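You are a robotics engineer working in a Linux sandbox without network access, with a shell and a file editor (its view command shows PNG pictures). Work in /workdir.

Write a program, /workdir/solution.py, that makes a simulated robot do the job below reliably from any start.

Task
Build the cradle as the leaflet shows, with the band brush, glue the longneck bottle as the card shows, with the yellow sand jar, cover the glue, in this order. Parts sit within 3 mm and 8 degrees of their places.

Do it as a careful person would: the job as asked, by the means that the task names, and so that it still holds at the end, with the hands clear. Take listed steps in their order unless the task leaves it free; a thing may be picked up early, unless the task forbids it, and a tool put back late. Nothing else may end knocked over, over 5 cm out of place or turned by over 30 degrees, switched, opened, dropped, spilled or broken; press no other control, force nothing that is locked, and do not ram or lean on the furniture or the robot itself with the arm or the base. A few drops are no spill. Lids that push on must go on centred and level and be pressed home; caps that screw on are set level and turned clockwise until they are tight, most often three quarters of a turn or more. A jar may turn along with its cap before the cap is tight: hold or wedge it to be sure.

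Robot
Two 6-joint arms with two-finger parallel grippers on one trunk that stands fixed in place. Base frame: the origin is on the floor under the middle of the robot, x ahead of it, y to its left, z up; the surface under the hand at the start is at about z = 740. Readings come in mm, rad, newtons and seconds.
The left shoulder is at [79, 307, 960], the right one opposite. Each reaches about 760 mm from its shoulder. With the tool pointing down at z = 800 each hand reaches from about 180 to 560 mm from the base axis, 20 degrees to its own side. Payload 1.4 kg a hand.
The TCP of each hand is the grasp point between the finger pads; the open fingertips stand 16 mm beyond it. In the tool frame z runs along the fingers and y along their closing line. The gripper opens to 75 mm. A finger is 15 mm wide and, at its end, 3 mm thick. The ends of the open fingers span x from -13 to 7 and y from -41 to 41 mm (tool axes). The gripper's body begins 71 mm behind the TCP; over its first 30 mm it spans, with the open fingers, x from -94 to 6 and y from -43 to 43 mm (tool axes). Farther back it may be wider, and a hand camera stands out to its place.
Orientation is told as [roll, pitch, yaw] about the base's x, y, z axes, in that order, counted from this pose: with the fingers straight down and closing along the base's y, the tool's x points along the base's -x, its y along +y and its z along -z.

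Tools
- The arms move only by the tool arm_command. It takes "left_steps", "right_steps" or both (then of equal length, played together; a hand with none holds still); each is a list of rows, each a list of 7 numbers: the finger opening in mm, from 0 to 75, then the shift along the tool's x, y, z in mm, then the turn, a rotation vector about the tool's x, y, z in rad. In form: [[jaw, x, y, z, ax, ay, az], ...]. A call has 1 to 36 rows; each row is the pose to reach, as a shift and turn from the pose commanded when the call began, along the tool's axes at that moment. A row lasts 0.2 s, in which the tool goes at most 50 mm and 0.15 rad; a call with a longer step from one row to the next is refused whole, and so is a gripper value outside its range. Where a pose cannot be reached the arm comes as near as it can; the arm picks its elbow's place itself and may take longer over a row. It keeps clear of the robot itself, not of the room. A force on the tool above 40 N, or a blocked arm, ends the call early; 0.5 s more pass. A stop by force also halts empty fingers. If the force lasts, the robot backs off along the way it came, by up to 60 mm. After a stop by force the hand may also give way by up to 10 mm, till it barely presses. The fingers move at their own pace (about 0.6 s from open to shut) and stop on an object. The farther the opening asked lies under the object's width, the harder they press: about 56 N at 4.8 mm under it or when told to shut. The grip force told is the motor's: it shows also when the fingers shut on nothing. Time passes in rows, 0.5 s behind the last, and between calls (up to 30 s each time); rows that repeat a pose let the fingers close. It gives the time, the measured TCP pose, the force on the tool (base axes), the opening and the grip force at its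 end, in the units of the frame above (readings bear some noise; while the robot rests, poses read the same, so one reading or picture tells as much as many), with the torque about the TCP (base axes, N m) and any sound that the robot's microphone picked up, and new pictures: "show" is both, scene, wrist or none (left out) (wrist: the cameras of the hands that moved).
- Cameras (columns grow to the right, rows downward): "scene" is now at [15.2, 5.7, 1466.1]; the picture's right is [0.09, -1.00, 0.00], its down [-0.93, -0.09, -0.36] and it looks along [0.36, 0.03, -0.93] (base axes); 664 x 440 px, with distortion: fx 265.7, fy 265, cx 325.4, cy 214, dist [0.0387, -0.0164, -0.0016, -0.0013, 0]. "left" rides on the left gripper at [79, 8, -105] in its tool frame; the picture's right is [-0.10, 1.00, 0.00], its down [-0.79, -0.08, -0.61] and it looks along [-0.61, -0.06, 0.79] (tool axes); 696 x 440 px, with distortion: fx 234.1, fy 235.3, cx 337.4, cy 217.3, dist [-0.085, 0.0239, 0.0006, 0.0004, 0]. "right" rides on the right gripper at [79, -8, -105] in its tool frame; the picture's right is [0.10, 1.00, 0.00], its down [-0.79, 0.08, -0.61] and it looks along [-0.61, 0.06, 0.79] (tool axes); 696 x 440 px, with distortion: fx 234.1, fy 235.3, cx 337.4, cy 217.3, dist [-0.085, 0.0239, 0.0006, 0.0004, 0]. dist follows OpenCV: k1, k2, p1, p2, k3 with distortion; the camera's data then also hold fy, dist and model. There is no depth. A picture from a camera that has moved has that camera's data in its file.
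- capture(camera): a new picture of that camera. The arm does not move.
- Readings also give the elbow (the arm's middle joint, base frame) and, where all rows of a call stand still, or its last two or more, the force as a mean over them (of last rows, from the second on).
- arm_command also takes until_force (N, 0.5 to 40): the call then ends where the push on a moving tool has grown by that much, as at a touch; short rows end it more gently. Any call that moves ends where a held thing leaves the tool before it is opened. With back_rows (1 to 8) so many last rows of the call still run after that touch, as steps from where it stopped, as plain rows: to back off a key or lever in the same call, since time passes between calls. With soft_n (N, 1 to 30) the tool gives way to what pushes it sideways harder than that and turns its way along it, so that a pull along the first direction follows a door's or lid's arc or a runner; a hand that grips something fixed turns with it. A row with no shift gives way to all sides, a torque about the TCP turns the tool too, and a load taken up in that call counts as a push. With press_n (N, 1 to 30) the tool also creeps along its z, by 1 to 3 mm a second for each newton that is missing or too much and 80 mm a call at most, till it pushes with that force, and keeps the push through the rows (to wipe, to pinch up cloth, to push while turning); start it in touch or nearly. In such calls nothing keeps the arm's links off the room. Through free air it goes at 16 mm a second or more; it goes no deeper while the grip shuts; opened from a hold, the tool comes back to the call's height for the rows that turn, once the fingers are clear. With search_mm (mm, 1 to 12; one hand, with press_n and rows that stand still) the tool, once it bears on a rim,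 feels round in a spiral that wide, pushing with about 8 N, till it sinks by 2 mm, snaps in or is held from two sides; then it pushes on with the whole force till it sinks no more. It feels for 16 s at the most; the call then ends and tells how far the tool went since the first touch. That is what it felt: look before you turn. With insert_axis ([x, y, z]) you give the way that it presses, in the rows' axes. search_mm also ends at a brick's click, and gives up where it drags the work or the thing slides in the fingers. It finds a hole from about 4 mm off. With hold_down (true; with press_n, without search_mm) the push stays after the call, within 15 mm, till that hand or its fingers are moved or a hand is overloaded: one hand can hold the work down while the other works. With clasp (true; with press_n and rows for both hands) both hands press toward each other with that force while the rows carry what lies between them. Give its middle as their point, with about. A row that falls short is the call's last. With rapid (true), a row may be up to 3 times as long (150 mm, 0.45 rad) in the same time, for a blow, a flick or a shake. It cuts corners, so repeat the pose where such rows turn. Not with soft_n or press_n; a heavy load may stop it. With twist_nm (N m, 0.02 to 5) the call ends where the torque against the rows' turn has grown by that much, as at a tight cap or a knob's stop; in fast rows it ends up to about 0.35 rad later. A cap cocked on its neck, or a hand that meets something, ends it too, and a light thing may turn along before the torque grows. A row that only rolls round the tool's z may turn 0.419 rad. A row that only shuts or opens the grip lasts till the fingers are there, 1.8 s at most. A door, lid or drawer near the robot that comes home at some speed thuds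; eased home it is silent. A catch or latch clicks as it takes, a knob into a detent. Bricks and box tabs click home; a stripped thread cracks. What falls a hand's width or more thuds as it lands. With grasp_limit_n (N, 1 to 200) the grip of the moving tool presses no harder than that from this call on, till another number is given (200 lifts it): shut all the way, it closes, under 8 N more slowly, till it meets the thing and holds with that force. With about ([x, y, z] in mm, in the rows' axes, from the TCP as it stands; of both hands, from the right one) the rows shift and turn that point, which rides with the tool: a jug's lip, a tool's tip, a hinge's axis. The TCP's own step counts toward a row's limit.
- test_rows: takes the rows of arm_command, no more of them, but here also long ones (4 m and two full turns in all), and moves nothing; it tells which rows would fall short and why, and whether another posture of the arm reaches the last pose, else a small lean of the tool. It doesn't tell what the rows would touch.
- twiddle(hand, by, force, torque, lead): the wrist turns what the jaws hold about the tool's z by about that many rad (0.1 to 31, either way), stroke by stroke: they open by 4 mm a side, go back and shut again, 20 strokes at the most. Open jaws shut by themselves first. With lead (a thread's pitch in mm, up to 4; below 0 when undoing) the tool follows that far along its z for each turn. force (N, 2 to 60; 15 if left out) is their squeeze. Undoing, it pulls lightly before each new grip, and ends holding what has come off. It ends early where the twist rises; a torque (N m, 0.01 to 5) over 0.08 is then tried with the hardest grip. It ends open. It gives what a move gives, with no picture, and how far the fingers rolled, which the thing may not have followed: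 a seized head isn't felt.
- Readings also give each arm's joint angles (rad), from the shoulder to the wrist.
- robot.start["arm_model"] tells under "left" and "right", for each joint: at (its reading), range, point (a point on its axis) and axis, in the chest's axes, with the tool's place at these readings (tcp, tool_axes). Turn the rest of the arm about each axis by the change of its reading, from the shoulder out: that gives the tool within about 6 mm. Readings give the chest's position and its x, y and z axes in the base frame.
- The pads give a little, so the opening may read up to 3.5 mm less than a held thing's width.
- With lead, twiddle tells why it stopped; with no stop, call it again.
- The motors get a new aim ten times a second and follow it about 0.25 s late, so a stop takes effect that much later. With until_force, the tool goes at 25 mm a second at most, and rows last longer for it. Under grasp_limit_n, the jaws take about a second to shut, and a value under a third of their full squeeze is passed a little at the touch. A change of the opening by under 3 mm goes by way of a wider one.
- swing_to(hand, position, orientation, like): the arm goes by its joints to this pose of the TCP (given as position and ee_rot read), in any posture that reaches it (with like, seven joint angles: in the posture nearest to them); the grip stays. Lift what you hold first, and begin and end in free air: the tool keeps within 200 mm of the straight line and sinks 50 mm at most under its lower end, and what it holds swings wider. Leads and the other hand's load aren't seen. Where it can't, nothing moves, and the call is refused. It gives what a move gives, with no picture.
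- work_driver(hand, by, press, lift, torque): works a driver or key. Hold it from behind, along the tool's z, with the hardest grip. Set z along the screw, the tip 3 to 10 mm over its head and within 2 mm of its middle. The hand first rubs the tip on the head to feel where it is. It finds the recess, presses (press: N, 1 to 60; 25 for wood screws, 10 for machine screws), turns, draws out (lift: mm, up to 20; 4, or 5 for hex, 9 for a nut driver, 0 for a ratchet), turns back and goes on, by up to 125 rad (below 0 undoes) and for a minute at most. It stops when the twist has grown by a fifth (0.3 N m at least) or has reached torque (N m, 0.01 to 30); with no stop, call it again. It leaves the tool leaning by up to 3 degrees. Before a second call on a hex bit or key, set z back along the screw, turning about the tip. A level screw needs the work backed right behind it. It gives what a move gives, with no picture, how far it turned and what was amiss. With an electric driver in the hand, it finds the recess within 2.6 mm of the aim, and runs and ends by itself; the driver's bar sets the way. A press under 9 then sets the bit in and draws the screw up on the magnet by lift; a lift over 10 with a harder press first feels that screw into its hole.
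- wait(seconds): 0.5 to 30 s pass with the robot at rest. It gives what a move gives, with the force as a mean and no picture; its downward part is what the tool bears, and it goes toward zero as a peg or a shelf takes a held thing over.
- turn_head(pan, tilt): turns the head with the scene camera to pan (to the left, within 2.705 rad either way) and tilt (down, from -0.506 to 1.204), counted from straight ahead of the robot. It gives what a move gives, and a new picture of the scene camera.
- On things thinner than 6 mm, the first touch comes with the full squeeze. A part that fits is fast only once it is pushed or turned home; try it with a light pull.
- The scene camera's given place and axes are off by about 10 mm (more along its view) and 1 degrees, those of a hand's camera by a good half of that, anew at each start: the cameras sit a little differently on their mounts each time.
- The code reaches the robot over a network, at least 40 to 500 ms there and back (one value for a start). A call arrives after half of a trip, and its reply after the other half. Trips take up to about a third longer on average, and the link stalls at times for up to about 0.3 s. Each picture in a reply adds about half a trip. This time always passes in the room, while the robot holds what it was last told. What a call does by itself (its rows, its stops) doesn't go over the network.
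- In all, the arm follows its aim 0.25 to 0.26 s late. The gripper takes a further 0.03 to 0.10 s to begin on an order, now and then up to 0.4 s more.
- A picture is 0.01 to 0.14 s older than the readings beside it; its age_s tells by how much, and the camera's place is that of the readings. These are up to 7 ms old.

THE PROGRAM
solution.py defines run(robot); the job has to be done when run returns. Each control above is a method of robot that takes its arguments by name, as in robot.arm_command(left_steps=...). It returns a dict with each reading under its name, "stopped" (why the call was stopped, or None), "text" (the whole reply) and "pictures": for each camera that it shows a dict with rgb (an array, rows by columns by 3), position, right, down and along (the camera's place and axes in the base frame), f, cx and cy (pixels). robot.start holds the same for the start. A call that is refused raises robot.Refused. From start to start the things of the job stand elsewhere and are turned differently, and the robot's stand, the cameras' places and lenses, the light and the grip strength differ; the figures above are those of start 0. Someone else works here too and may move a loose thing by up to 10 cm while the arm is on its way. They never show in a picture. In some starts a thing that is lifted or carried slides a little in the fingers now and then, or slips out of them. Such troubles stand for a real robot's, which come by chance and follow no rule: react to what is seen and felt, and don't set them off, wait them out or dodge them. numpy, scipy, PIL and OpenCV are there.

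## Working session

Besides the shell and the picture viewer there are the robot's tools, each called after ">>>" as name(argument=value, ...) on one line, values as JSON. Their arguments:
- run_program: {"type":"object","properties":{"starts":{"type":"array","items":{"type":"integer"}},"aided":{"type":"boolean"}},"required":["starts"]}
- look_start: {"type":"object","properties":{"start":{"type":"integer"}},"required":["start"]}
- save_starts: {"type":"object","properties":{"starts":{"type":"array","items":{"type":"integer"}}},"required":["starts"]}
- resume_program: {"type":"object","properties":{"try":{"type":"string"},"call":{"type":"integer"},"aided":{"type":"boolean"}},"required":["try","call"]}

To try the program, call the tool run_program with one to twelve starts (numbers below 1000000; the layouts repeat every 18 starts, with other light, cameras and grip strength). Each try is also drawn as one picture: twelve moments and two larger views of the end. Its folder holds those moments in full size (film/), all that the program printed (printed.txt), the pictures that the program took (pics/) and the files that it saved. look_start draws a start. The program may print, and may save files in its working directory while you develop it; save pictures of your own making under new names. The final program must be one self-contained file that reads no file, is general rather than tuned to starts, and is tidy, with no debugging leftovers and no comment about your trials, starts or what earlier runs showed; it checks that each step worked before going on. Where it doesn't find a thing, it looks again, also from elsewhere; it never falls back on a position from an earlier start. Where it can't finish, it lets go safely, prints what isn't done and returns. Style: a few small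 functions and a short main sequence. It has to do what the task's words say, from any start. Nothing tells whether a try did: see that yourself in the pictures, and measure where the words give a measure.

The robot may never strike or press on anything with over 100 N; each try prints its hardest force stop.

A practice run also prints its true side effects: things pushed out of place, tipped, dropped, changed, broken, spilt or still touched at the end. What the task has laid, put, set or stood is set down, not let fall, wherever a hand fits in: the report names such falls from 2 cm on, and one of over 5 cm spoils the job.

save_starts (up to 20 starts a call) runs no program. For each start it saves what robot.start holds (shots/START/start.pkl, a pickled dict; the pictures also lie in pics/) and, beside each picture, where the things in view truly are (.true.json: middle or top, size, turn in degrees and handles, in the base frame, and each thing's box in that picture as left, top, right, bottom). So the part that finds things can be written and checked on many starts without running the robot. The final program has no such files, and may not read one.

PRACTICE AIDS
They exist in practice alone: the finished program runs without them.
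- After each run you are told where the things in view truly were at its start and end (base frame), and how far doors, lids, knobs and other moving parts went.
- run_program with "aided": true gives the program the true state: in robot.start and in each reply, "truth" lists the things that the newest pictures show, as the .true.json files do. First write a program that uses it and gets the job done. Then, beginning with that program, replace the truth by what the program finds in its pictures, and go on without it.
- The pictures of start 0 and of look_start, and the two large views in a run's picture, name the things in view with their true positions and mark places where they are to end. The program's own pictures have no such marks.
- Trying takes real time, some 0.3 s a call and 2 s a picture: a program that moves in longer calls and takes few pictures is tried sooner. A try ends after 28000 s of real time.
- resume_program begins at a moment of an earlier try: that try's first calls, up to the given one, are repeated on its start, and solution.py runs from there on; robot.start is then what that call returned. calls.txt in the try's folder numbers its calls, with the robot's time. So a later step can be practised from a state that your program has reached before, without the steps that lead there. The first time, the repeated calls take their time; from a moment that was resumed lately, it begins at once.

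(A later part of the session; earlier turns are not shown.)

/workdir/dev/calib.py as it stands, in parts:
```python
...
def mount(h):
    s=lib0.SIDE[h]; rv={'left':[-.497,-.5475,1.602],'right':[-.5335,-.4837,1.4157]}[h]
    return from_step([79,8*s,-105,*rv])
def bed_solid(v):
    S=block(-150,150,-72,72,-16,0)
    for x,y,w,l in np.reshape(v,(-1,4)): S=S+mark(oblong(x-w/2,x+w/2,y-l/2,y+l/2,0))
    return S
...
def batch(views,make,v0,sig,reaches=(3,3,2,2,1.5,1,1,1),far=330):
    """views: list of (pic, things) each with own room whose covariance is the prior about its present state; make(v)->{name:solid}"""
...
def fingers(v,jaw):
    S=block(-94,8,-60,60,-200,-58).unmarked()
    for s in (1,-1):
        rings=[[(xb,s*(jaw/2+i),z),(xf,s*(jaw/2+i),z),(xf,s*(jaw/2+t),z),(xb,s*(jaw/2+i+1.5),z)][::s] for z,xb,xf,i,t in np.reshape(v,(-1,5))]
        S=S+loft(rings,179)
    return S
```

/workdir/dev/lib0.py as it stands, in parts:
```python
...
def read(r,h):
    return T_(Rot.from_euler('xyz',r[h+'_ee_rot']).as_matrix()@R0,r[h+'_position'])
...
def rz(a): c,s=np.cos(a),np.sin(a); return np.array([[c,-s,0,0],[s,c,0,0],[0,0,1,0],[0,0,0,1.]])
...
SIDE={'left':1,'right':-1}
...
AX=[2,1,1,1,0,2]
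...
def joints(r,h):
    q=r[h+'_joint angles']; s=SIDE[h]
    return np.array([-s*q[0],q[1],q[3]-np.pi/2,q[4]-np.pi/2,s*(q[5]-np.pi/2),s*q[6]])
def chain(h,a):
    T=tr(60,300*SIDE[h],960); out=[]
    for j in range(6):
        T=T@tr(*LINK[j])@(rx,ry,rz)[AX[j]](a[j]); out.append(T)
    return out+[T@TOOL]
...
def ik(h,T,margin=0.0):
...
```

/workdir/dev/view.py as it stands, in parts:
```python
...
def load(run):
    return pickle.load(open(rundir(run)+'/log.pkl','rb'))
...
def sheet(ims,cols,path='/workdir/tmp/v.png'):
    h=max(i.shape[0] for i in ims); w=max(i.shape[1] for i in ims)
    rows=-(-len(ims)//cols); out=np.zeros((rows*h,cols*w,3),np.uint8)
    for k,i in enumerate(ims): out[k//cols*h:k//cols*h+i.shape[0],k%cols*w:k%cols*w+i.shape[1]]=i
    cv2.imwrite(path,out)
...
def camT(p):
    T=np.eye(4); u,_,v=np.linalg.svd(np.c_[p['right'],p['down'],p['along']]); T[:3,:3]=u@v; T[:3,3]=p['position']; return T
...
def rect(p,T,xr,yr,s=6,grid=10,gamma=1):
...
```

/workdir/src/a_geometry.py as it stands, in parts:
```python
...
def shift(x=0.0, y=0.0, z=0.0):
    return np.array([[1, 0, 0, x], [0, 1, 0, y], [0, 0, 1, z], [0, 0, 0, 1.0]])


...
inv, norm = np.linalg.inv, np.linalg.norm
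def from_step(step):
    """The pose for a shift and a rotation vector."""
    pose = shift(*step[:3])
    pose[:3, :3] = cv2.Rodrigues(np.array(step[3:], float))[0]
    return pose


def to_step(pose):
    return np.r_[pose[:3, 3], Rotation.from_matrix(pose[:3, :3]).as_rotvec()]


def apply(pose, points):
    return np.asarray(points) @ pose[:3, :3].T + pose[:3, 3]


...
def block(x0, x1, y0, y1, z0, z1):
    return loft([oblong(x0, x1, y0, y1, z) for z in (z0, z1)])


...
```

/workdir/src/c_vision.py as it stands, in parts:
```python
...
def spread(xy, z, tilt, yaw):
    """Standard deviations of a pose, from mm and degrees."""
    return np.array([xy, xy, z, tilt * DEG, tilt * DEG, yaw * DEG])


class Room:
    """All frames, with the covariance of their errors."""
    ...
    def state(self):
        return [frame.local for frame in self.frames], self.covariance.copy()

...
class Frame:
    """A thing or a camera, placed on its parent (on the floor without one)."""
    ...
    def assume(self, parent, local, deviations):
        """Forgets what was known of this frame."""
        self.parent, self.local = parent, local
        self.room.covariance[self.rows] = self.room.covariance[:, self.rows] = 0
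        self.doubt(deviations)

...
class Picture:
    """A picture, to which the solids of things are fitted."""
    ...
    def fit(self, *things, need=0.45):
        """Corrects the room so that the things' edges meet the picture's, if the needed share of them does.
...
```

>>> run_program(starts=[2,3,22,27,35,43], aided=true)

```text
start 2: the program ran to its end; ended at 264 s after 199 calls; force stops 0; side effects: none; picture: runs/007_start2/film.png
truly, at the start (base frame, mm): cradle bed middle [395.0, 55.0, 748.0], turned -90.0 degrees; roller cheek middle [468.0, 466.0, 767.0], turned -93.0 degrees; roller cheek middle [465.0, 411.0, 767.0], turned -93.0 degrees; rubber roller middle [287.0, 442.0, 762.0], turned -92.0 degrees; rubber roller middle [342.0, 439.0, 762.0], turned -92.0 degrees; end stop middle [463.0, 357.0, 789.0], turned -93.0 degrees; neck fork middle [460.0, 297.0, 780.0], turned -93.0 degrees; catch pan middle [575.0, 359.0, 751.0], turned 1.0 degrees; sand guard middle [390.0, 437.0, 794.0], turned -93.0 degrees; longneck bottle middle [493.0, -253.0, 779.0], turned 106.0 degrees; crank cork middle [342.0, -397.0, 751.0], turned 113.0 degrees; band brush middle [420.0, -212.0, 765.0], turned 90.0 degrees; yellow sand jar middle [255.0, 152.0, 779.0], turned 11.0 degrees; cradle parts tray middle [389.0, 375.0, 761.0], turned -93.0 degrees; glue jar middle [313.0, -310.0, 787.0], turned 95.0 degrees; bottle and brush tray middle [465.0, -255.0, 761.0], turned -90.0 degrees
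truly, at the end (base frame, mm): cradle bed middle [395.0, 55.0, 748.0], turned -90.0 degrees; roller cheek middle [468.0, 466.0, 767.0], turned -93.0 degrees; roller cheek middle [465.0, 411.0, 767.0], turned -93.0 degrees; rubber roller middle [287.0, 442.0, 762.0], turned -92.0 degrees; rubber roller middle [342.0, 439.0, 762.0], turned -92.0 degrees; end stop middle [463.0, 357.0, 789.0], turned -93.0 degrees; neck fork middle [460.0, 297.0, 780.0], turned -93.0 degrees; catch pan middle [575.0, 359.0, 751.0], turned 1.0 degrees; sand guard middle [390.0, 437.0, 794.0], turned -93.0 degrees; longneck bottle middle [493.0, -253.0, 779.0], turned 106.0 degrees; crank cork middle [342.0, -397.0, 751.0], turned 113.0 degrees; band brush middle [420.0, -212.0, 765.0], turned 90.0 degrees; yellow sand jar middle [255.0, 152.0, 779.0], turned 11.0 degrees; glue jar middle [313.0, -310.0, 787.0], turned 95.0 degrees; cradle parts tray middle [389.0, 375.0, 761.0], turned -93.0 degrees; bottle and brush tray middle [465.0, -255.0, 761.0], turned -90.0 degrees

start 3: the program ran to its end; ended at 249 s after 199 calls; force stops 0; side effects: none; picture: runs/007_start3/film.png
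truly, at the start (base frame, mm): cradle bed middle [345.0, 55.0, 748.0], turned -90.0 degrees; roller cheek middle [409.0, 476.0, 767.0], turned -90.0 degrees; roller cheek middle [409.0, 421.0, 767.0], turned -90.0 degrees; rubber roller middle [229.0, 441.0, 762.0], turned -85.0 degrees; rubber roller middle [284.0, 442.0, 762.0], turned -85.0 degrees; end stop middle [410.0, 366.0, 789.0], turned -90.0 degrees; neck fork middle [410.0, 306.0, 780.0], turned -90.0 degrees; catch pan middle [210.0, 132.0, 751.0], turned -19.0 degrees; sand guard middle [332.0, 442.0, 794.0], turned -90.0 degrees; longneck bottle middle [442.0, -252.0, 779.0], turned 115.0 degrees; crank cork middle [330.0, -379.0, 756.0], turned 10.0 degrees; band brush middle [367.0, -216.0, 765.0], turned 94.0 degrees; yellow sand jar middle [279.0, -207.0, 779.0], turned 163.0 degrees; glue jar middle [231.0, -332.0, 787.0], turned 67.0 degrees; bottle and brush tray middle [414.0, -255.0, 761.0], turned -86.0 degrees; cradle parts tray middle [335.0, 380.0, 761.0], turned -90.0 degrees
truly, at the end (base frame, mm): cradle bed middle [345.0, 55.0, 748.0], turned -90.0 degrees; roller cheek middle [409.0, 476.0, 767.0], turned -90.0 degrees; roller cheek middle [409.0, 421.0, 767.0], turned -90.0 degrees; rubber roller middle [229.0, 441.0, 762.0], turned -85.0 degrees; rubber roller middle [284.0, 442.0, 762.0], turned -85.0 degrees; end stop middle [410.0, 366.0, 789.0], turned -90.0 degrees; neck fork middle [410.0, 306.0, 780.0], turned -90.0 degrees; catch pan middle [210.0, 132.0, 751.0], turned -19.0 degrees; sand guard middle [332.0, 442.0, 794.0], turned -90.0 degrees; longneck bottle middle [442.0, -252.0, 779.0], turned 115.0 degrees; crank cork middle [330.0, -379.0, 756.0], turned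 10.0 degrees; band brush middle [367.0, -216.0, 765.0], turned 94.0 degrees; yellow sand jar middle [279.0, -207.0, 779.0], turned 163.0 degrees; glue jar middle [231.0, -332.0, 787.0], turned 67.0 degrees; cradle parts tray middle [335.0, 380.0, 761.0], turned -90.0 degrees; bottle and brush tray middle [414.0, -255.0, 761.0], turned -86.0 degrees

start 22: the program ran to its end; ended at 282 s after 199 calls; force stops 0; side effects: none; picture: runs/007_start22/film.png
truly, at the start (base frame, mm): cradle bed middle [395.0, -45.0, 748.0], turned -90.0 degrees; roller cheek middle [451.0, 385.0, 767.0], turned -87.0 degrees; roller cheek middle [454.0, 330.0, 767.0], turned -87.0 degrees; rubber roller middle [273.0, 342.0, 762.0], turned -83.0 degrees; rubber roller middle [328.0, 345.0, 762.0], turned -83.0 degrees; end stop middle [457.0, 275.0, 789.0], turned -87.0 degrees; neck fork middle [460.0, 215.0, 780.0], turned -87.0 degrees; catch pan middle [255.0, -1.0, 751.0], turned 170.0 degrees; sand guard middle [376.0, 347.0, 794.0], turned -87.0 degrees; longneck bottle middle [493.0, -353.0, 779.0], turned 112.0 degrees; crank cork middle [373.0, -478.0, 751.0], turned -25.0 degrees; band brush middle [420.0, -312.0, 765.0], turned 90.0 degrees; yellow sand jar middle [275.0, -272.0, 779.0], turned -168.0 degrees; cradle parts tray middle [381.0, 286.0, 761.0], turned -87.0 degrees; glue jar middle [290.0, -436.0, 787.0], turned 78.0 degrees; bottle and brush tray middle [465.0, -355.0, 761.0], turned -90.0 degrees
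truly, at the end (base frame, mm): cradle bed middle [395.0, -45.0, 748.0], turned -90.0 degrees; roller cheek middle [451.0, 385.0, 767.0], turned -87.0 degrees; roller cheek middle [454.0, 330.0, 767.0], turned -87.0 degrees; rubber roller middle [273.0, 342.0, 762.0], turned -83.0 degrees; rubber roller middle [328.0, 345.0, 762.0], turned -83.0 degrees; end stop middle [457.0, 275.0, 789.0], turned -87.0 degrees; neck fork middle [460.0, 215.0, 780.0], turned -87.0 degrees; catch pan middle [255.0, -1.0, 751.0], turned 170.0 degrees; sand guard middle [376.0, 347.0, 794.0], turned -87.0 degrees; longneck bottle middle [493.0, -353.0, 779.0], turned 112.0 degrees; crank cork middle [373.0, -478.0, 751.0], turned -25.0 degrees; band brush middle [420.0, -312.0, 765.0], turned 90.0 degrees; yellow sand jar middle [275.0, -272.0, 779.0], turned -168.0 degrees; glue jar middle [290.0, -436.0, 787.0], turned 78.0 degrees; cradle parts tray middle [381.0, 286.0, 761.0], turned -87.0 degrees; bottle and brush tray middle [465.0, -355.0, 761.0], turned -90.0 degrees

start 27: the program ran to its end; ended at 337 s after 199 calls; force stops 0; side effects: none; picture: runs/007_start27/film.png
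truly, at the start (base frame, mm): cradle bed middle [495.0, 105.0, 748.0], turned -90.0 degrees; roller cheek middle [557.0, 524.0, 767.0], turned -92.0 degrees; roller cheek middle [555.0, 469.0, 767.0], turned -92.0 degrees; rubber roller middle [376.0, 498.0, 762.0], turned -68.0 degrees; rubber roller middle [431.0, 496.0, 762.0], turned -68.0 degrees; end stop middle [553.0, 414.0, 789.0], turned -92.0 degrees; neck fork middle [551.0, 354.0, 780.0], turned -92.0 degrees; catch pan middle [426.0, 384.0, 757.0], turned 93.0 degrees; sand guard middle [479.0, 494.0, 794.0], turned -92.0 degrees; longneck bottle middle [602.0, -205.0, 779.0], turned 107.0 degrees; crank cork middle [621.0, -25.0, 751.0], turned -64.0 degrees; band brush middle [529.0, -166.0, 765.0], turned 91.0 degrees; yellow sand jar middle [404.0, -148.0, 779.0], turned 58.0 degrees; glue jar middle [403.0, -302.0, 787.0], turned 99.0 degrees; cradle parts tray middle [479.0, 432.0, 761.0], turned -92.0 degrees; bottle and brush tray middle [575.0, -208.0, 761.0], turned -89.0 degrees
truly, at the end (base frame, mm): cradle bed middle [495.0, 105.0, 748.0], turned -90.0 degrees; roller cheek middle [557.0, 524.0, 767.0], turned -92.0 degrees; roller cheek middle [555.0, 469.0, 767.0], turned -92.0 degrees; rubber roller middle [376.0, 498.0, 762.0], turned -68.0 degrees; rubber roller middle [431.0, 496.0, 762.0], turned -68.0 degrees; end stop middle [553.0, 414.0, 789.0], turned -92.0 degrees; neck fork middle [551.0, 354.0, 780.0], turned -92.0 degrees; catch pan middle [426.0, 384.0, 757.0], turned 93.0 degrees; sand guard middle [479.0, 494.0, 794.0], turned -92.0 degrees; longneck bottle middle [602.0, -205.0, 779.0], turned 107.0 degrees; crank cork middle [621.0, -25.0, 751.0], turned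 -64.0 degrees; band brush middle [529.0, -166.0, 765.0], turned 91.0 degrees; yellow sand jar middle [404.0, -148.0, 779.0], turned 58.0 degrees; glue jar middle [403.0, -302.0, 787.0], turned 99.0 degrees; cradle parts tray middle [479.0, 432.0, 761.0], turned -92.0 degrees

start 35: the program ran to its end; ended at 309 s after 199 calls; force stops 0; side effects: none; picture: runs/007_start35/film.png
truly, at the start (base frame, mm): cradle bed middle [395.0, 55.0, 748.0], turned -90.0 degrees; roller cheek middle [444.0, 484.0, 767.0], turned -89.0 degrees; roller cheek middle [445.0, 429.0, 767.0], turned -89.0 degrees; rubber roller middle [264.0, 446.0, 762.0], turned -50.0 degrees; rubber roller middle [319.0, 448.0, 762.0], turned -50.0 degrees; end stop middle [446.0, 374.0, 789.0], turned -89.0 degrees; neck fork middle [448.0, 314.0, 780.0], turned -89.0 degrees; catch pan middle [301.0, 317.0, 757.0], turned -89.0 degrees; sand guard middle [367.0, 449.0, 794.0], turned -89.0 degrees; longneck bottle middle [493.0, -253.0, 779.0], turned 111.0 degrees; crank cork middle [367.0, -203.0, 752.0], turned -38.0 degrees; band brush middle [420.0, -212.0, 765.0], turned 90.0 degrees; yellow sand jar middle [276.0, -247.0, 779.0], turned -137.0 degrees; glue jar middle [277.0, -344.0, 787.0], turned 104.0 degrees; cradle parts tray middle [371.0, 387.0, 761.0], turned -89.0 degrees; bottle and brush tray middle [465.0, -255.0, 761.0], turned -90.0 degrees
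truly, at the end (base frame, mm): cradle bed middle [395.0, 55.0, 748.0], turned -90.0 degrees; roller cheek middle [444.0, 484.0, 767.0], turned -89.0 degrees; roller cheek middle [445.0, 429.0, 767.0], turned -89.0 degrees; rubber roller middle [264.0, 446.0, 762.0], turned -50.0 degrees; rubber roller middle [319.0, 448.0, 762.0], turned -50.0 degrees; end stop middle [446.0, 374.0, 789.0], turned -89.0 degrees; neck fork middle [448.0, 314.0, 780.0], turned -89.0 degrees; catch pan middle [301.0, 317.0, 757.0], turned -89.0 degrees; sand guard middle [367.0, 449.0, 794.0], turned -89.0 degrees; longneck bottle middle [493.0, -253.0, 779.0], turned 111.0 degrees; crank cork middle [367.0, -203.0, 752.0], turned -38.0 degrees; band brush middle [420.0, -212.0, 765.0], turned 90.0 degrees; yellow sand jar middle [276.0, -247.0, 779.0], turned -137.0 degrees; glue jar middle [277.0, -344.0, 787.0], turned 104.0 degrees; cradle parts tray middle [371.0, 387.0, 761.0], turned -89.0 degrees; bottle and brush tray middle [465.0, -255.0, 761.0], turned -90.0 degrees

start 43: the program ran to its end; ended at 270 s after 199 calls; force stops 0; side effects: none; picture: runs/007_start43/film.png
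truly, at the start (base frame, mm): cradle bed middle [495.0, 5.0, 748.0], turned -90.0 degrees; roller cheek middle [569.0, 427.0, 767.0], turned -87.0 degrees; roller cheek middle [572.0, 372.0, 767.0], turned -87.0 degrees; rubber roller middle [391.0, 386.0, 762.0], turned -64.0 degrees; rubber roller middle [446.0, 388.0, 762.0], turned -64.0 degrees; end stop middle [574.0, 317.0, 789.0], turned -87.0 degrees; neck fork middle [577.0, 257.0, 780.0], turned -87.0 degrees; catch pan middle [459.0, 266.0, 757.0], turned -102.0 degrees; sand guard middle [494.0, 390.0, 794.0], turned -87.0 degrees; longneck bottle middle [580.0, -327.0, 779.0], turned 106.0 degrees; crank cork middle [618.0, -130.0, 751.0], turned 62.0 degrees; band brush middle [507.0, -287.0, 765.0], turned 90.0 degrees; yellow sand jar middle [360.0, -198.0, 779.0], turned -64.0 degrees; glue jar middle [389.0, -383.0, 787.0], turned 62.0 degrees; cradle parts tray middle [499.0, 328.0, 761.0], turned -87.0 degrees; bottle and brush tray middle [552.0, -329.0, 761.0], turned -90.0 degrees
truly, at the end (base frame, mm): cradle bed middle [495.0, 5.0, 748.0], turned -90.0 degrees; roller cheek middle [569.0, 427.0, 767.0], turned -87.0 degrees; roller cheek middle [572.0, 372.0, 767.0], turned -87.0 degrees; rubber roller middle [391.0, 386.0, 762.0], turned -64.0 degrees; rubber roller middle [446.0, 388.0, 762.0], turned -64.0 degrees; end stop middle [574.0, 317.0, 789.0], turned -87.0 degrees; neck fork middle [577.0, 257.0, 780.0], turned -87.0 degrees; catch pan middle [459.0, 266.0, 757.0], turned -102.0 degrees; sand guard middle [494.0, 390.0, 794.0], turned -87.0 degrees; longneck bottle middle [580.0, -327.0, 779.0], turned 106.0 degrees; crank cork middle [618.0, -130.0, 751.0], turned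 62.0 degrees; band brush middle [507.0, -287.0, 765.0], turned 90.0 degrees; yellow sand jar middle [360.0, -198.0, 779.0], turned -64.0 degrees; glue jar middle [389.0, -383.0, 787.0], turned 62.0 degrees; cradle parts tray middle [499.0, 328.0, 761.0], turned -87.0 degrees; bottle and brush tray middle [552.0, -329.0, 761.0], turned -90.0 degrees
```

```bash
cd /workdir; cat > tmp/c7.py <<'E'
exec(open('dev/calib.py').read())
FV=[-60,-66,10,1.3,20.4, -47.5,-58.7,6,2,21.8, -11,-27.8,6,.1,6.7, 1,-16.5,6.8,-.7,3.9, 14.6,-4.4,6.3,-.7,1.8]
BED=[-136.6,0,9.6,32.5, -117.6,0,9.6,70.6, -24.6,0,9.6,70.6, 42.1,0,63.2,105.5, 42,62.1,74.7,5.3, 89.1,0,9.6,48.5]
out=[]
for s in (2,3,22,27,35,43):
    L=load(f'7:{s}'); b=[t for t in L[0]['truth'] if t['name']=='cradle bed'][0]
    for r in L:
        if 'prev' not in r: continue
        h=r['hand']; p=r['pictures'][h]
        room=Room(); tool=Frame(room,'tool',fingers(FV,r['prev'][h+'_gripper_width'])); tool.assume(None,lib0.read(r['prev'],h),spread(6,6,2.5,2.5))
        cam=Frame(room,'cam'); cam.assume(tool,mount(h),spread(3,7,.4,.4)); pic=Picture(cam,p); pic.fit(tool); m=cam.local
        bed=Frame(room,'bed',bed_solid(BED),None,shift(*b['centre'][:2],756)@rz(b['yaw']))
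        sh=pic.fit(bed,need=0)
        out.append(dict(s=s,h=h,share=sh,C=cam.pose,m=m,given=camT(p),T=lib0.read(r['prev'],h),q=lib0.joints(r['prev'],h),cmd=r['cmd'],jaw=r['prev'][h+'_gripper_width']))
pickle.dump(out,open('tmp/arm.pkl','wb'))
print(np.percentile([o['share'] for o in out],[0,1,2,5,10,50,90]))
E
python3 tmp/c7.py
cat > tmp/c8.py <<'E'
exec(open('dev/calib.py').read())
from lib0 import ik,fk,chain,jac,AX
O=[o for o in pickle.load(open('tmp/arm.pkl','rb')) if o['share']>.8]
def adj(T):
    R=T[:3,:3]; return np.block([[R,np.cross(T[:3,3],R.T).T],[np.zeros((3,3)),R]])
def grav(h,a):
    F=chain(h,a); ms=[(1,1.4,[0,0,132]),(2,1,[120,0,55]),(3,.45,[0,0,-55]),(4,.4,[0,0,0]),(5,.7,[-5,0,-80])]
    return np.array([sum(m*9.81e-3*np.cross(apply(F[k],c)-F[j][:3,3],[0,0,-1])@F[j][:3,AX[j]] for k,m,c in ms if k>=j) for j in range(6)])
W=np.array([1,1,1,200,200,200])
for h in ('left','right'):
    D=[o for o in O if o['h']==h]; starts=sorted({o['s'] for o in D})
    rows=[];ys=[]
    for o in D:
        a=(ik(h,o['T'],-1)+o['q'])/2 if ik(h,o['T'],-1) is not None else o['q']; T=o['T']; F=chain(h,a)
        y=to_step(inv(T)@o['C']@inv(mount(h)))
        J=np.array([adj(inv(T)@F[j])[:,3+AX[j]] for j in range(6)]).T
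        g=grav(h,a); e=ik(h,o['cmd'])-a
        per=lambda M:np.hstack([M*(o['s']==s) for s in starts])
        rows.append(dict(mount=per(np.eye(6)),off=J[:,:5],offs=per(J[:,:5]),base=adj(inv(T)@shift(60,300*lib0.SIDE[h],900))[:,:5],bases=per(adj(inv(T)@shift(60,300*lib0.SIDE[h],900))[:,:5]),gain=J*a,gains=per(J*a),flex=(J*g)[:,1:],play=J*np.tanh(e/.008),gplay=(J*np.tanh(g/[1,.3,.3,.1,.1,.01]))[:,3:],
           link=np.hstack([adj(inv(T)@F[j]) for j in range(5)]),sin=np.hstack([J*np.sin(a),J*np.cos(a)]),sins=per(np.hstack([J*np.sin(a),J*np.cos(a)])))); ys.append(y)
    Y=(np.array(ys)*W).ravel()
    for keys in (['mount'],['mount','off'],['mount','offs'],['mount','offs','base'],['mount','offs','gain'],['mount','offs','flex'],['mount','offs','play'],['mount','offs','link'],['mount','offs','flex','gplay'],['mount','offs','flex','gplay','gain'],['mount','offs','flex','gplay','base'],['mount','offs','flex','gplay','base','gain'],['mount','offs','flex','gplay','base','gain','play'],['mount','offs','flex','gplay','base','gain','link'],['mount','offs','flex','gplay','bases','gains','play','link','sin']):
        A=np.vstack([np.hstack([r[k] for k in keys])*W[:,None] for r in rows]); sc=norm(A,axis=0)+1e-9
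        x=np.linalg.solve((A/sc).T@(A/sc)+1e-6*np.eye(len(sc)),(A/sc).T@Y)/sc; res=(Y-A@x).reshape(-1,6)
        print(h,keys[1:],res.std(0))
        if keys[-1]=='play' and len(keys)>5:
            i=0
            for k in keys:
                n=rows[0][k].shape[1]
                if k!='mount': print('   ',k,(x[i:i+n]*1000).reshape(-1,5 if k=='offs' else n))
                i+=n
    G=np.array([to_step(inv(o['T'])@o['given']@inv(mount(h))) for o in D])*W; print('given',G.mean(0),G.std(0))
E
python3 tmp/c8.py
```

```text
[0.42 0.67 0.71 0.77 0.79 0.91 0.98]
left [] [5.31 3.96 2.99 7.06 5.   3.24]
left ['off'] [4.85 3.87 2.73 7.16 4.48 3.21]
left ['offs'] [2.15 2.08 1.78 1.23 1.11 0.93]
left ['offs', 'base'] [2.05 2.01 1.54 1.19 1.02 0.74]
left ['offs', 'gain'] [2.15 2.02 1.73 1.25 1.09 0.89]
left ['offs', 'flex'] [2.13 2.03 1.73 1.24 1.09 0.92]
left ['offs', 'play'] [2.12 1.95 1.73 1.24 1.1  0.72]
left ['offs', 'link'] [2.05 1.99 1.6  1.17 1.02 0.77]
left ['offs', 'flex', 'gplay'] [2.11 2.04 1.74 1.22 1.09 0.92]
left ['offs', 'flex', 'gplay', 'gain'] [2.12 2.02 1.73 1.2  1.08 0.89]
left ['offs', 'flex', 'gplay', 'base'] [2.03 2.01 1.53 1.16 0.99 0.74]
left ['offs', 'flex', 'gplay', 'base', 'gain'] [2.02 2.   1.53 1.15 0.99 0.72]
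left ['offs', 'flex', 'gplay', 'base', 'gain', 'play'] [1.98 1.89 1.47 1.15 0.95 0.55]
    offs [[ 11.28  16.92 -17.87  28.17  16.17]
 [  7.03  -9.59  31.65 -40.24  -8.13]
 [ 26.76  34.1  -35.96  55.39   6.02]
 [ -2.12 -38.37  76.72 -94.86 -18.08]
 [-16.87 -28.62  59.93 -80.68  22.46]
 [ 30.63  29.9  -38.02  57.45 -28.73]]
    flex [[  1.98  -0.26  10.58  -9.89 118.99]]
    gplay [[ 1.64  4.04 -0.43]]
    base [[-1360.93  -544.69  6004.83     3.57   -14.22]]
    gain [[ 4.88 -7.24  6.32 10.74  0.25 -0.13]]
    play [[-4.4  -1.09 -0.15 -0.03 -1.46 -1.12]]
left ['offs', 'flex', 'gplay', 'base', 'gain', 'link'] [1.99 1.95 1.51 1.13 0.99 0.69]
left ['offs', 'flex', 'gplay', 'bases', 'gains', 'play', 'link', 'sin'] [0.53 0.52 0.61 0.47 0.57 0.28]
given [ 1.06 -0.61  1.23  0.01  0.09 -0.03] [1.   1.13 0.56 0.24 0.25 0.17]
right [] [3.19 3.04 2.11 3.92 3.44 1.84]
right ['off'] [2.9  2.4  1.91 3.42 3.42 1.62]
right ['offs'] [1.59 1.73 1.23 0.98 0.76 0.76]
right ['offs', 'base'] [1.38 1.46 0.93 0.88 0.71 0.63]
right ['offs', 'gain'] [1.48 1.55 1.19 0.96 0.74 0.75]
right ['offs', 'flex'] [1.46 1.56 1.21 0.94 0.76 0.76]
right ['offs', 'play'] [1.43 1.52 1.1  0.95 0.72 0.6 ]
right ['offs', 'link'] [1.31 1.43 1.   0.89 0.69 0.64]
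right ['offs', 'flex', 'gplay'] [1.48 1.49 1.23 0.93 0.74 0.76]
right ['offs', 'flex', 'gplay', 'gain'] [1.43 1.42 1.18 0.91 0.71 0.75]
right ['offs', 'flex', 'gplay', 'base'] [1.35 1.35 0.93 0.82 0.67 0.6 ]
right ['offs', 'flex', 'gplay', 'base', 'gain'] [1.33 1.32 0.87 0.83 0.66 0.59]
right ['offs', 'flex', 'gplay', 'base', 'gain', 'play'] [1.14 1.13 0.74 0.82 0.63 0.44]
    offs [[ -8.23   3.65   6.3   24.86  17.25]
 [ -3.81   5.37   6.31  16.46  29.7 ]
 [ 15.54  19.77 -24.64  46.03 -35.53]
 [  9.54 -33.49  78.39 -61.4   30.61]
 [  3.49  17.73 -17.25  39.94   1.88]
 [ 12.79   1.9    9.18   3.59  -5.15]]
    flex [[   0.14   -1.35   15.01  -43.57 -400.3 ]]
    gplay [[3.76 3.01 3.59]]
    base [[ 2874.55  -688.14 -3743.36    -5.18   -15.56]]
    gain [[ -7.67   8.18   6.61  12.68 -18.32  -0.96]]
    play [[-5.07 -1.59 -1.01 -0.94 -1.72 -1.48]]
right ['offs', 'flex', 'gplay', 'base', 'gain', 'link'] [1.24 1.26 0.88 0.81 0.64 0.57]
right ['offs', 'flex', 'gplay', 'bases', 'gains', 'play', 'link', 'sin'] [0.46 0.62 0.59 0.54 0.52 0.29]
given [ 0.36  0.41 -0.69  0.06 -0.08 -0.04] [0.57 0.69 0.37 0.27 0.24 0.16]
```

```bash
cd /workdir; python3 - <<'E'
s=open('tmp/c8.py').read()
i=s.index("    for keys in ("); j=s.index("\n",i)
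s=s[:i]+"    for keys in [['mount','offs']+k.split() for k in ('bases','gains','sins','bases flex','bases gplay','bases play flex','bases play gplay','bases play gplay flex','bases play gplay flex gains','bases play gplay flex sins','bases play gplay flex link','bases gplay flex play')]:"+s[j:]
s=s.replace("if k!='mount': print('   ',k,(x[i:i+n]*1000).reshape(-1,5 if k=='offs' else n))","print('   ',k,(x[i:i+n].reshape(6,-1)*[1,1,1,1000,1000,1000][:n//6] if k in('mount','bases') else (x[i:i+n]*1000).reshape(-1,5 if k=='offs' else n)).round(1).tolist())")
open('tmp/c8.py','w').write(s)
E
python3 tmp/c8.py
```

```text
left ['offs', 'bases'] [0.86 0.86 0.8  0.61 0.66 0.61]
left ['offs', 'gains'] [1.24 1.25 1.21 1.15 1.13 0.99]
left ['offs', 'sins'] [1.11 1.18 1.2  1.13 1.12 0.96]
left ['offs', 'bases', 'flex'] [0.82 0.82 0.78 0.61 0.63 0.59]
left ['offs', 'bases', 'gplay'] [0.85 0.84 0.78 0.55 0.61 0.58]
left ['offs', 'bases', 'play', 'flex'] [0.57 0.59 0.64 0.55 0.59 0.32]
left ['offs', 'bases', 'play', 'gplay'] [0.6  0.61 0.64 0.53 0.58 0.3 ]
left ['offs', 'bases', 'play', 'gplay', 'flex'] [0.56 0.59 0.63 0.53 0.58 0.3 ]
left ['offs', 'bases', 'play', 'gplay', 'flex', 'gains'] [0.54 0.56 0.63 0.5  0.58 0.29]
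left ['offs', 'bases', 'play', 'gplay', 'flex', 'sins'] [0.52 0.53 0.62 0.49 0.57 0.28]
left ['offs', 'bases', 'play', 'gplay', 'flex', 'link'] [0.55 0.55 0.62 0.5  0.58 0.3 ]
left ['offs', 'bases', 'gplay', 'flex', 'play'] [0.56 0.59 0.63 0.53 0.58 0.3 ]
    mount [[2.7, -5.7, -5.2, 0.9, -8.5, -29.5], [1.0, -3.1, 4.0, -7.1, 2.5, 11.6], [6.3, 3.2, -3.5, 4.8, -8.7, -12.6], [-4.8, -0.7, 2.3, 10.6, -0.2, 27.0], [8.3, -1.4, -9.0, -4.2, 1.9, -1.7], [-2.3, -3.9, -0.1, -2.8, -5.4, -18.7]]
    offs [[-5.4, -5.3, 8.2, 27.2, 21.9], [4.3, 7.0, 19.2, -31.4, -15.7], [1.5, 6.7, 1.5, 53.3, 2.7], [4.3, 7.9, 11.3, -79.6, -15.9], [-2.8, 11.6, 13.6, -65.2, 19.7], [10.3, -5.0, 1.0, 57.4, -21.6]]
    bases [[8.5, -1.2, -1.7, -1.7, -9.5], [-1.2, 0.0, -0.5, 2.4, -30.8], [13.4, -0.7, -2.9, 4.8, -22.8], [-15.3, 1.4, 5.8, -0.0, -17.1], [-11.7, -1.8, 3.4, -0.4, -25.4], [12.7, -0.2, -6.6, -3.5, -12.4]]
    gplay [[2.0, 2.3, 2.6]]
    flex [[0.9, -0.1, 5.3, 5.1, -130.2]]
    play [[-4.5, -1.3, -0.0, -0.2, -1.5, -1.1]]
given [ 1.06 -0.61  1.23  0.01  0.09 -0.03] [1.   1.13 0.56 0.24 0.25 0.17]
right ['offs', 'bases'] [0.79 1.04 0.85 0.65 0.61 0.61]
right ['offs', 'gains'] [1.04 1.26 1.14 0.86 0.8  0.75]
right ['offs', 'sins'] [0.99 1.17 1.1  0.85 0.77 0.7 ]
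right ['offs', 'bases', 'flex'] [0.79 1.02 0.82 0.64 0.58 0.55]
right ['offs', 'bases', 'gplay'] [0.78 0.99 0.83 0.63 0.59 0.56]
right ['offs', 'bases', 'play', 'flex'] [0.49 0.7  0.65 0.59 0.53 0.33]
right ['offs', 'bases', 'play', 'gplay'] [0.5  0.67 0.67 0.59 0.53 0.32]
right ['offs', 'bases', 'play', 'gplay', 'flex'] [0.48 0.66 0.65 0.58 0.53 0.32]
right ['offs', 'bases', 'play', 'gplay', 'flex', 'gains'] [0.47 0.63 0.61 0.54 0.53 0.31]
right ['offs', 'bases', 'play', 'gplay', 'flex', 'sins'] [0.46 0.61 0.55 0.55 0.51 0.3 ]
right ['offs', 'bases', 'play', 'gplay', 'flex', 'link'] [0.49 0.65 0.63 0.57 0.53 0.31]
right ['offs', 'bases', 'gplay', 'flex', 'play'] [0.48 0.66 0.65 0.58 0.53 0.32]
    mount [[2.2, 4.1, -4.9, 9.9, 1.2, 43.0], [-4.8, 0.9, 7.1, -2.7, -16.4, -20.7], [3.3, -0.8, -1.0, -6.2, -3.2, -25.6], [-1.8, -0.3, 0.2, -9.3, -4.6, 19.0], [-3.9, -1.9, -1.5, 1.7, 0.6, -81.1], [3.6, 5.5, -0.1, 7.1, 1.2, -69.5]]
    offs [[-5.8, -3.3, 10.7, 19.6, 15.4], [-9.4, 4.0, 8.7, 8.5, 33.0], [7.2, 2.8, 18.1, 13.7, -37.5], [-12.7, -7.4, 1.9, -30.3, 31.8], [0.1, 1.5, 10.4, 23.7, -3.3], [2.2, 0.6, 15.1, -7.1, -3.7]]
    bases [[6.6, -2.4, -3.7, -0.9, -17.1], [3.9, -0.8, -3.2, -3.9, -22.4], [7.3, 5.0, 0.6, -1.9, -16.7], [-11.0, -2.0, -1.6, -5.4, -11.3], [7.3, 2.8, -0.9, 1.5, -13.3], [2.1, 2.1, -0.3, -4.0, -19.7]]
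    gplay [[2.4, 2.3, 1.8]]
    flex [[0.9, -0.9, 5.3, 0.5, -88.3]]
    play [[-5.0, -1.6, -0.7, -0.9, -1.6, -1.7]]
given [ 0.36  0.41 -0.69  0.06 -0.08 -0.04] [0.57 0.69 0.37 0.27 0.24 0.16]
```

```bash
cd /workdir; cat >> tmp/c8.py <<'E'
    for s,m in zip(starts,x[:36].reshape(6,6)): pickle.dump(from_step(m)@mount(h),open(f'tmp/mount_{s}_{h}.pkl','wb'))
E
python3 tmp/c8.py >/dev/null; cat > tmp/c9.py <<'E'
exec(open('dev/calib.py').read())
v=np.array([-60,-66,6,1.3,22, -47.5,-58.7,6,2,21.8, -11,-27.8,6,.1,6.7, 1,-16.5,6,-.3,3.9, 15.6,-4.4,6,-.3,1.8, 1])
data=[]
for s in (2,3,22,27,35,43):
    seen=set()
    for r in load(f'7:{s}'):
        if 'prev' not in r: continue
        h=r['hand']; jaw=round(r['prev'][h+'_gripper_width'])
        if (h,jaw) in seen or jaw not in (75,60,40,25,9): continue
        seen.add((h,jaw)); data.append((s,h,r['pictures'][h],jaw))
jaws=sorted({d[3] for d in data})
for it in range(4):
    views=[]
    for s,h,p,jaw in data:
        room=Room(); tool=Frame(room,jaw,fingers(v[:-1],jaw*v[-1]),None,np.eye(4))
        ax=Frame(room,'ax'); ax.assume(tool,shift(-44),spread(.3,.3,.05,3))
        cam=Frame(room,'cam',parent=ax,local=shift(44)@pickle.load(open(f'tmp/mount_{s}_{h}.pkl','rb'))); pic=Picture(cam,p); pic.prior=room.state()
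        pic.share=pic.fit(tool,need=0); pic.maps={}; views.append((pic,[tool]))
    v,sd=batch(views,lambda v:{j:fingers(v[:-1],j*v[-1]) for j in jaws},v,[.1,4,2,2,2, 2,4,2,2,2, 2,4,2,2,2, 2,4,2,2,2, 1,2,1,1,1,.02])
print(v[:-1].reshape(-1,5),v[-1])
print(np.mean([p.change[6:12] for p,_ in views],0)*[1,1,1,57,57,57])
E_={j:[] for j in jaws}
for (pic,_),(s,h,p,jaw) in zip(views,data):
    room=Room(); tool=Frame(room,jaw,fingers(v[:-1],jaw*v[-1]),None,np.eye(4)); cam=Frame(room,'cam'); cam.assume(tool,mount(h),spread(3,7,.4,.4)); p2=Picture(cam,p); sh=p2.fit(tool)
    E_[jaw].append(np.r_[to_step(inv(pic.camera.pose)@cam.pose)*[1,1,1,57,57,57],sh])
for j in jaws: print(j,np.mean(E_[j],0),np.std(E_[j],0))
E
python3 tmp/c9.py
```

```text
n 6181 rms 0.20908978281943505
n 6203 rms 0.21031430291407902
n 6253 rms 0.2095770505460396
n 6388 rms 0.20841631739780506
[[-60.   -66.01   8.91   2.31  23.39]
 [-49.48 -64.46   5.91   3.39  23.09]
 [-12.22 -30.33   5.73   0.96   7.57]
 [  1.46 -18.19   5.57   0.18   5.18]
 [ 15.4   -5.74   5.43   0.17   2.76]] 1.007634331115668
[-0.    0.01 -0.   -0.    0.    0.77]
9 [-0.13  0.12  2.2   0.22  0.06  0.05  0.87] [0.33 0.27 1.53 0.17 0.14 0.17 0.03]
25 [-0.02  0.24  0.07  0.13  0.01  0.02  0.9 ] [0.34 0.28 0.61 0.17 0.14 0.16 0.03]
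40 [ 0.01  0.23 -0.26  0.09  0.01  0.03  0.88] [0.47 0.32 0.5  0.17 0.18 0.14 0.03]
60 [-0.24  0.07  0.11  0.06  0.1  -0.01  0.87] [0.63 0.23 0.45 0.15 0.24 0.11 0.05]
75 [-0.06  0.08 -0.1   0.03  0.02 -0.    0.87] [0.84 0.26 0.39 0.13 0.31 0.12 0.03]
```

```bash
cd /workdir
cat > tmp/p1.py <<'E'
exec(open('dev/calib.py').read())
from lib0 import ik,fk,chain,jac,AX
import json
for s in (2,3,22,27,35,43):
    L=load(f'7:{s}'); r=[r for r in L[1:] if 'scene' in r['pictures']][0]; p=r['pictures']['scene']
    T={t['name']:t for r in L for t in r.get('truth',[])}
    print(s,T['cradle bed']['centre'],[(t['centre'],t['size'],t['yaw']) for n,t in T.items() if 'leaflet' in n or 'card' in n],[n for n in T if s==2])
    if s==3: a=rect(p,inv(camT(p))@shift(z=893)@rz(-90),(-600,600),(-100,300),.7,50)
    if s==43: b=rect(p,inv(camT(p))@shift(z=740)@rz(-90),(-750,850),(200,1000),.7,50)
sheet([a,b],2)
O=pickle.load(open('tmp/arm.pkl','rb'))
R=[]
for o0,o in zip(O,O[1:]):
    if (o0['s'],o0['h'])!=(o['s'],o['h']): continue
    h=o['h']; c=ik(h,o['cmd']); d=c-ik(h,o0['cmd']); F=chain(h,c)
    R.append((np.where(abs(d)>.08,(c-o['q']),np.nan)*1000,np.sign(d),norm(F[4][:2,3]-F[0][:2,3])))
E_=np.array([r[0] for r in R]); S=np.array([r[1] for r in R]); X=np.array([r[2] for r in R])
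for j in range(6):
    for s in (1,-1):
        m=(S[:,j]==s)&np.isfinite(E_[:,j]); k=np.polyfit((X[m]-400)/100,E_[m,j],1); print(j,s,k,np.std(E_[m,j]-np.polyval(k,(X[m]-400)/100)).round(1))
E
python3 tmp/p1.py
```

```text
2 [395.0, 55.0, 748.0] [([715.0, 68.0, 873.0], [420.0, 193.0, 265.0], -94.0)] ['cradle bed', 'roller cheek', 'rubber roller', 'end stop', 'neck fork', 'catch pan', 'sand guard', 'longneck bottle', 'crank cork', 'band brush', 'yellow sand jar', 'cradle parts tray', 'glue jar', 'bottle and brush tray', 'bottle cradle leaflet']
3 [345.0, 55.0, 748.0] [([646.0, 92.0, 873.0], [420.0, 193.0, 265.0], -82.0)] []
22 [395.0, -45.0, 748.0] [([682.0, 67.0, 873.0], [420.0, 193.0, 265.0], -91.0), ([743.0, -304.0, 847.0], [240.0, 163.0, 213.0], -111.0)] []
27 [495.0, 105.0, 748.0] [([807.0, 114.0, 873.0], [420.0, 193.0, 265.0], -91.0)] []
35 [395.0, 55.0, 748.0] [([701.0, 79.0, 873.0], [420.0, 193.0, 265.0], -83.0)] []
43 [495.0, 5.0, 748.0] [([816.0, 45.0, 873.0], [420.0, 193.0, 265.0], -86.0)] []
0 1 [-1.48  4.32] 2.8
0 -1 [ 1.6  -4.04] 3.4
1 1 [ 5.89 21.22] 4.4
1 -1 [ -7.07 -27.71] 3.4
2 1 [-1.36 12.32] 4.6
2 -1 [ -1.6  -20.05] 7.5
3 1 [ 1.32 14.2 ] 5.7
3 -1 [  0.9  -14.04] 5.5
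4 1 [ 1.18 15.13] 3.8
4 -1 [  0.17 -15.38] 3.6
5 1 [ 1.4  13.24] 3.1
5 -1 [ -0.17 -13.61] 2.9
```

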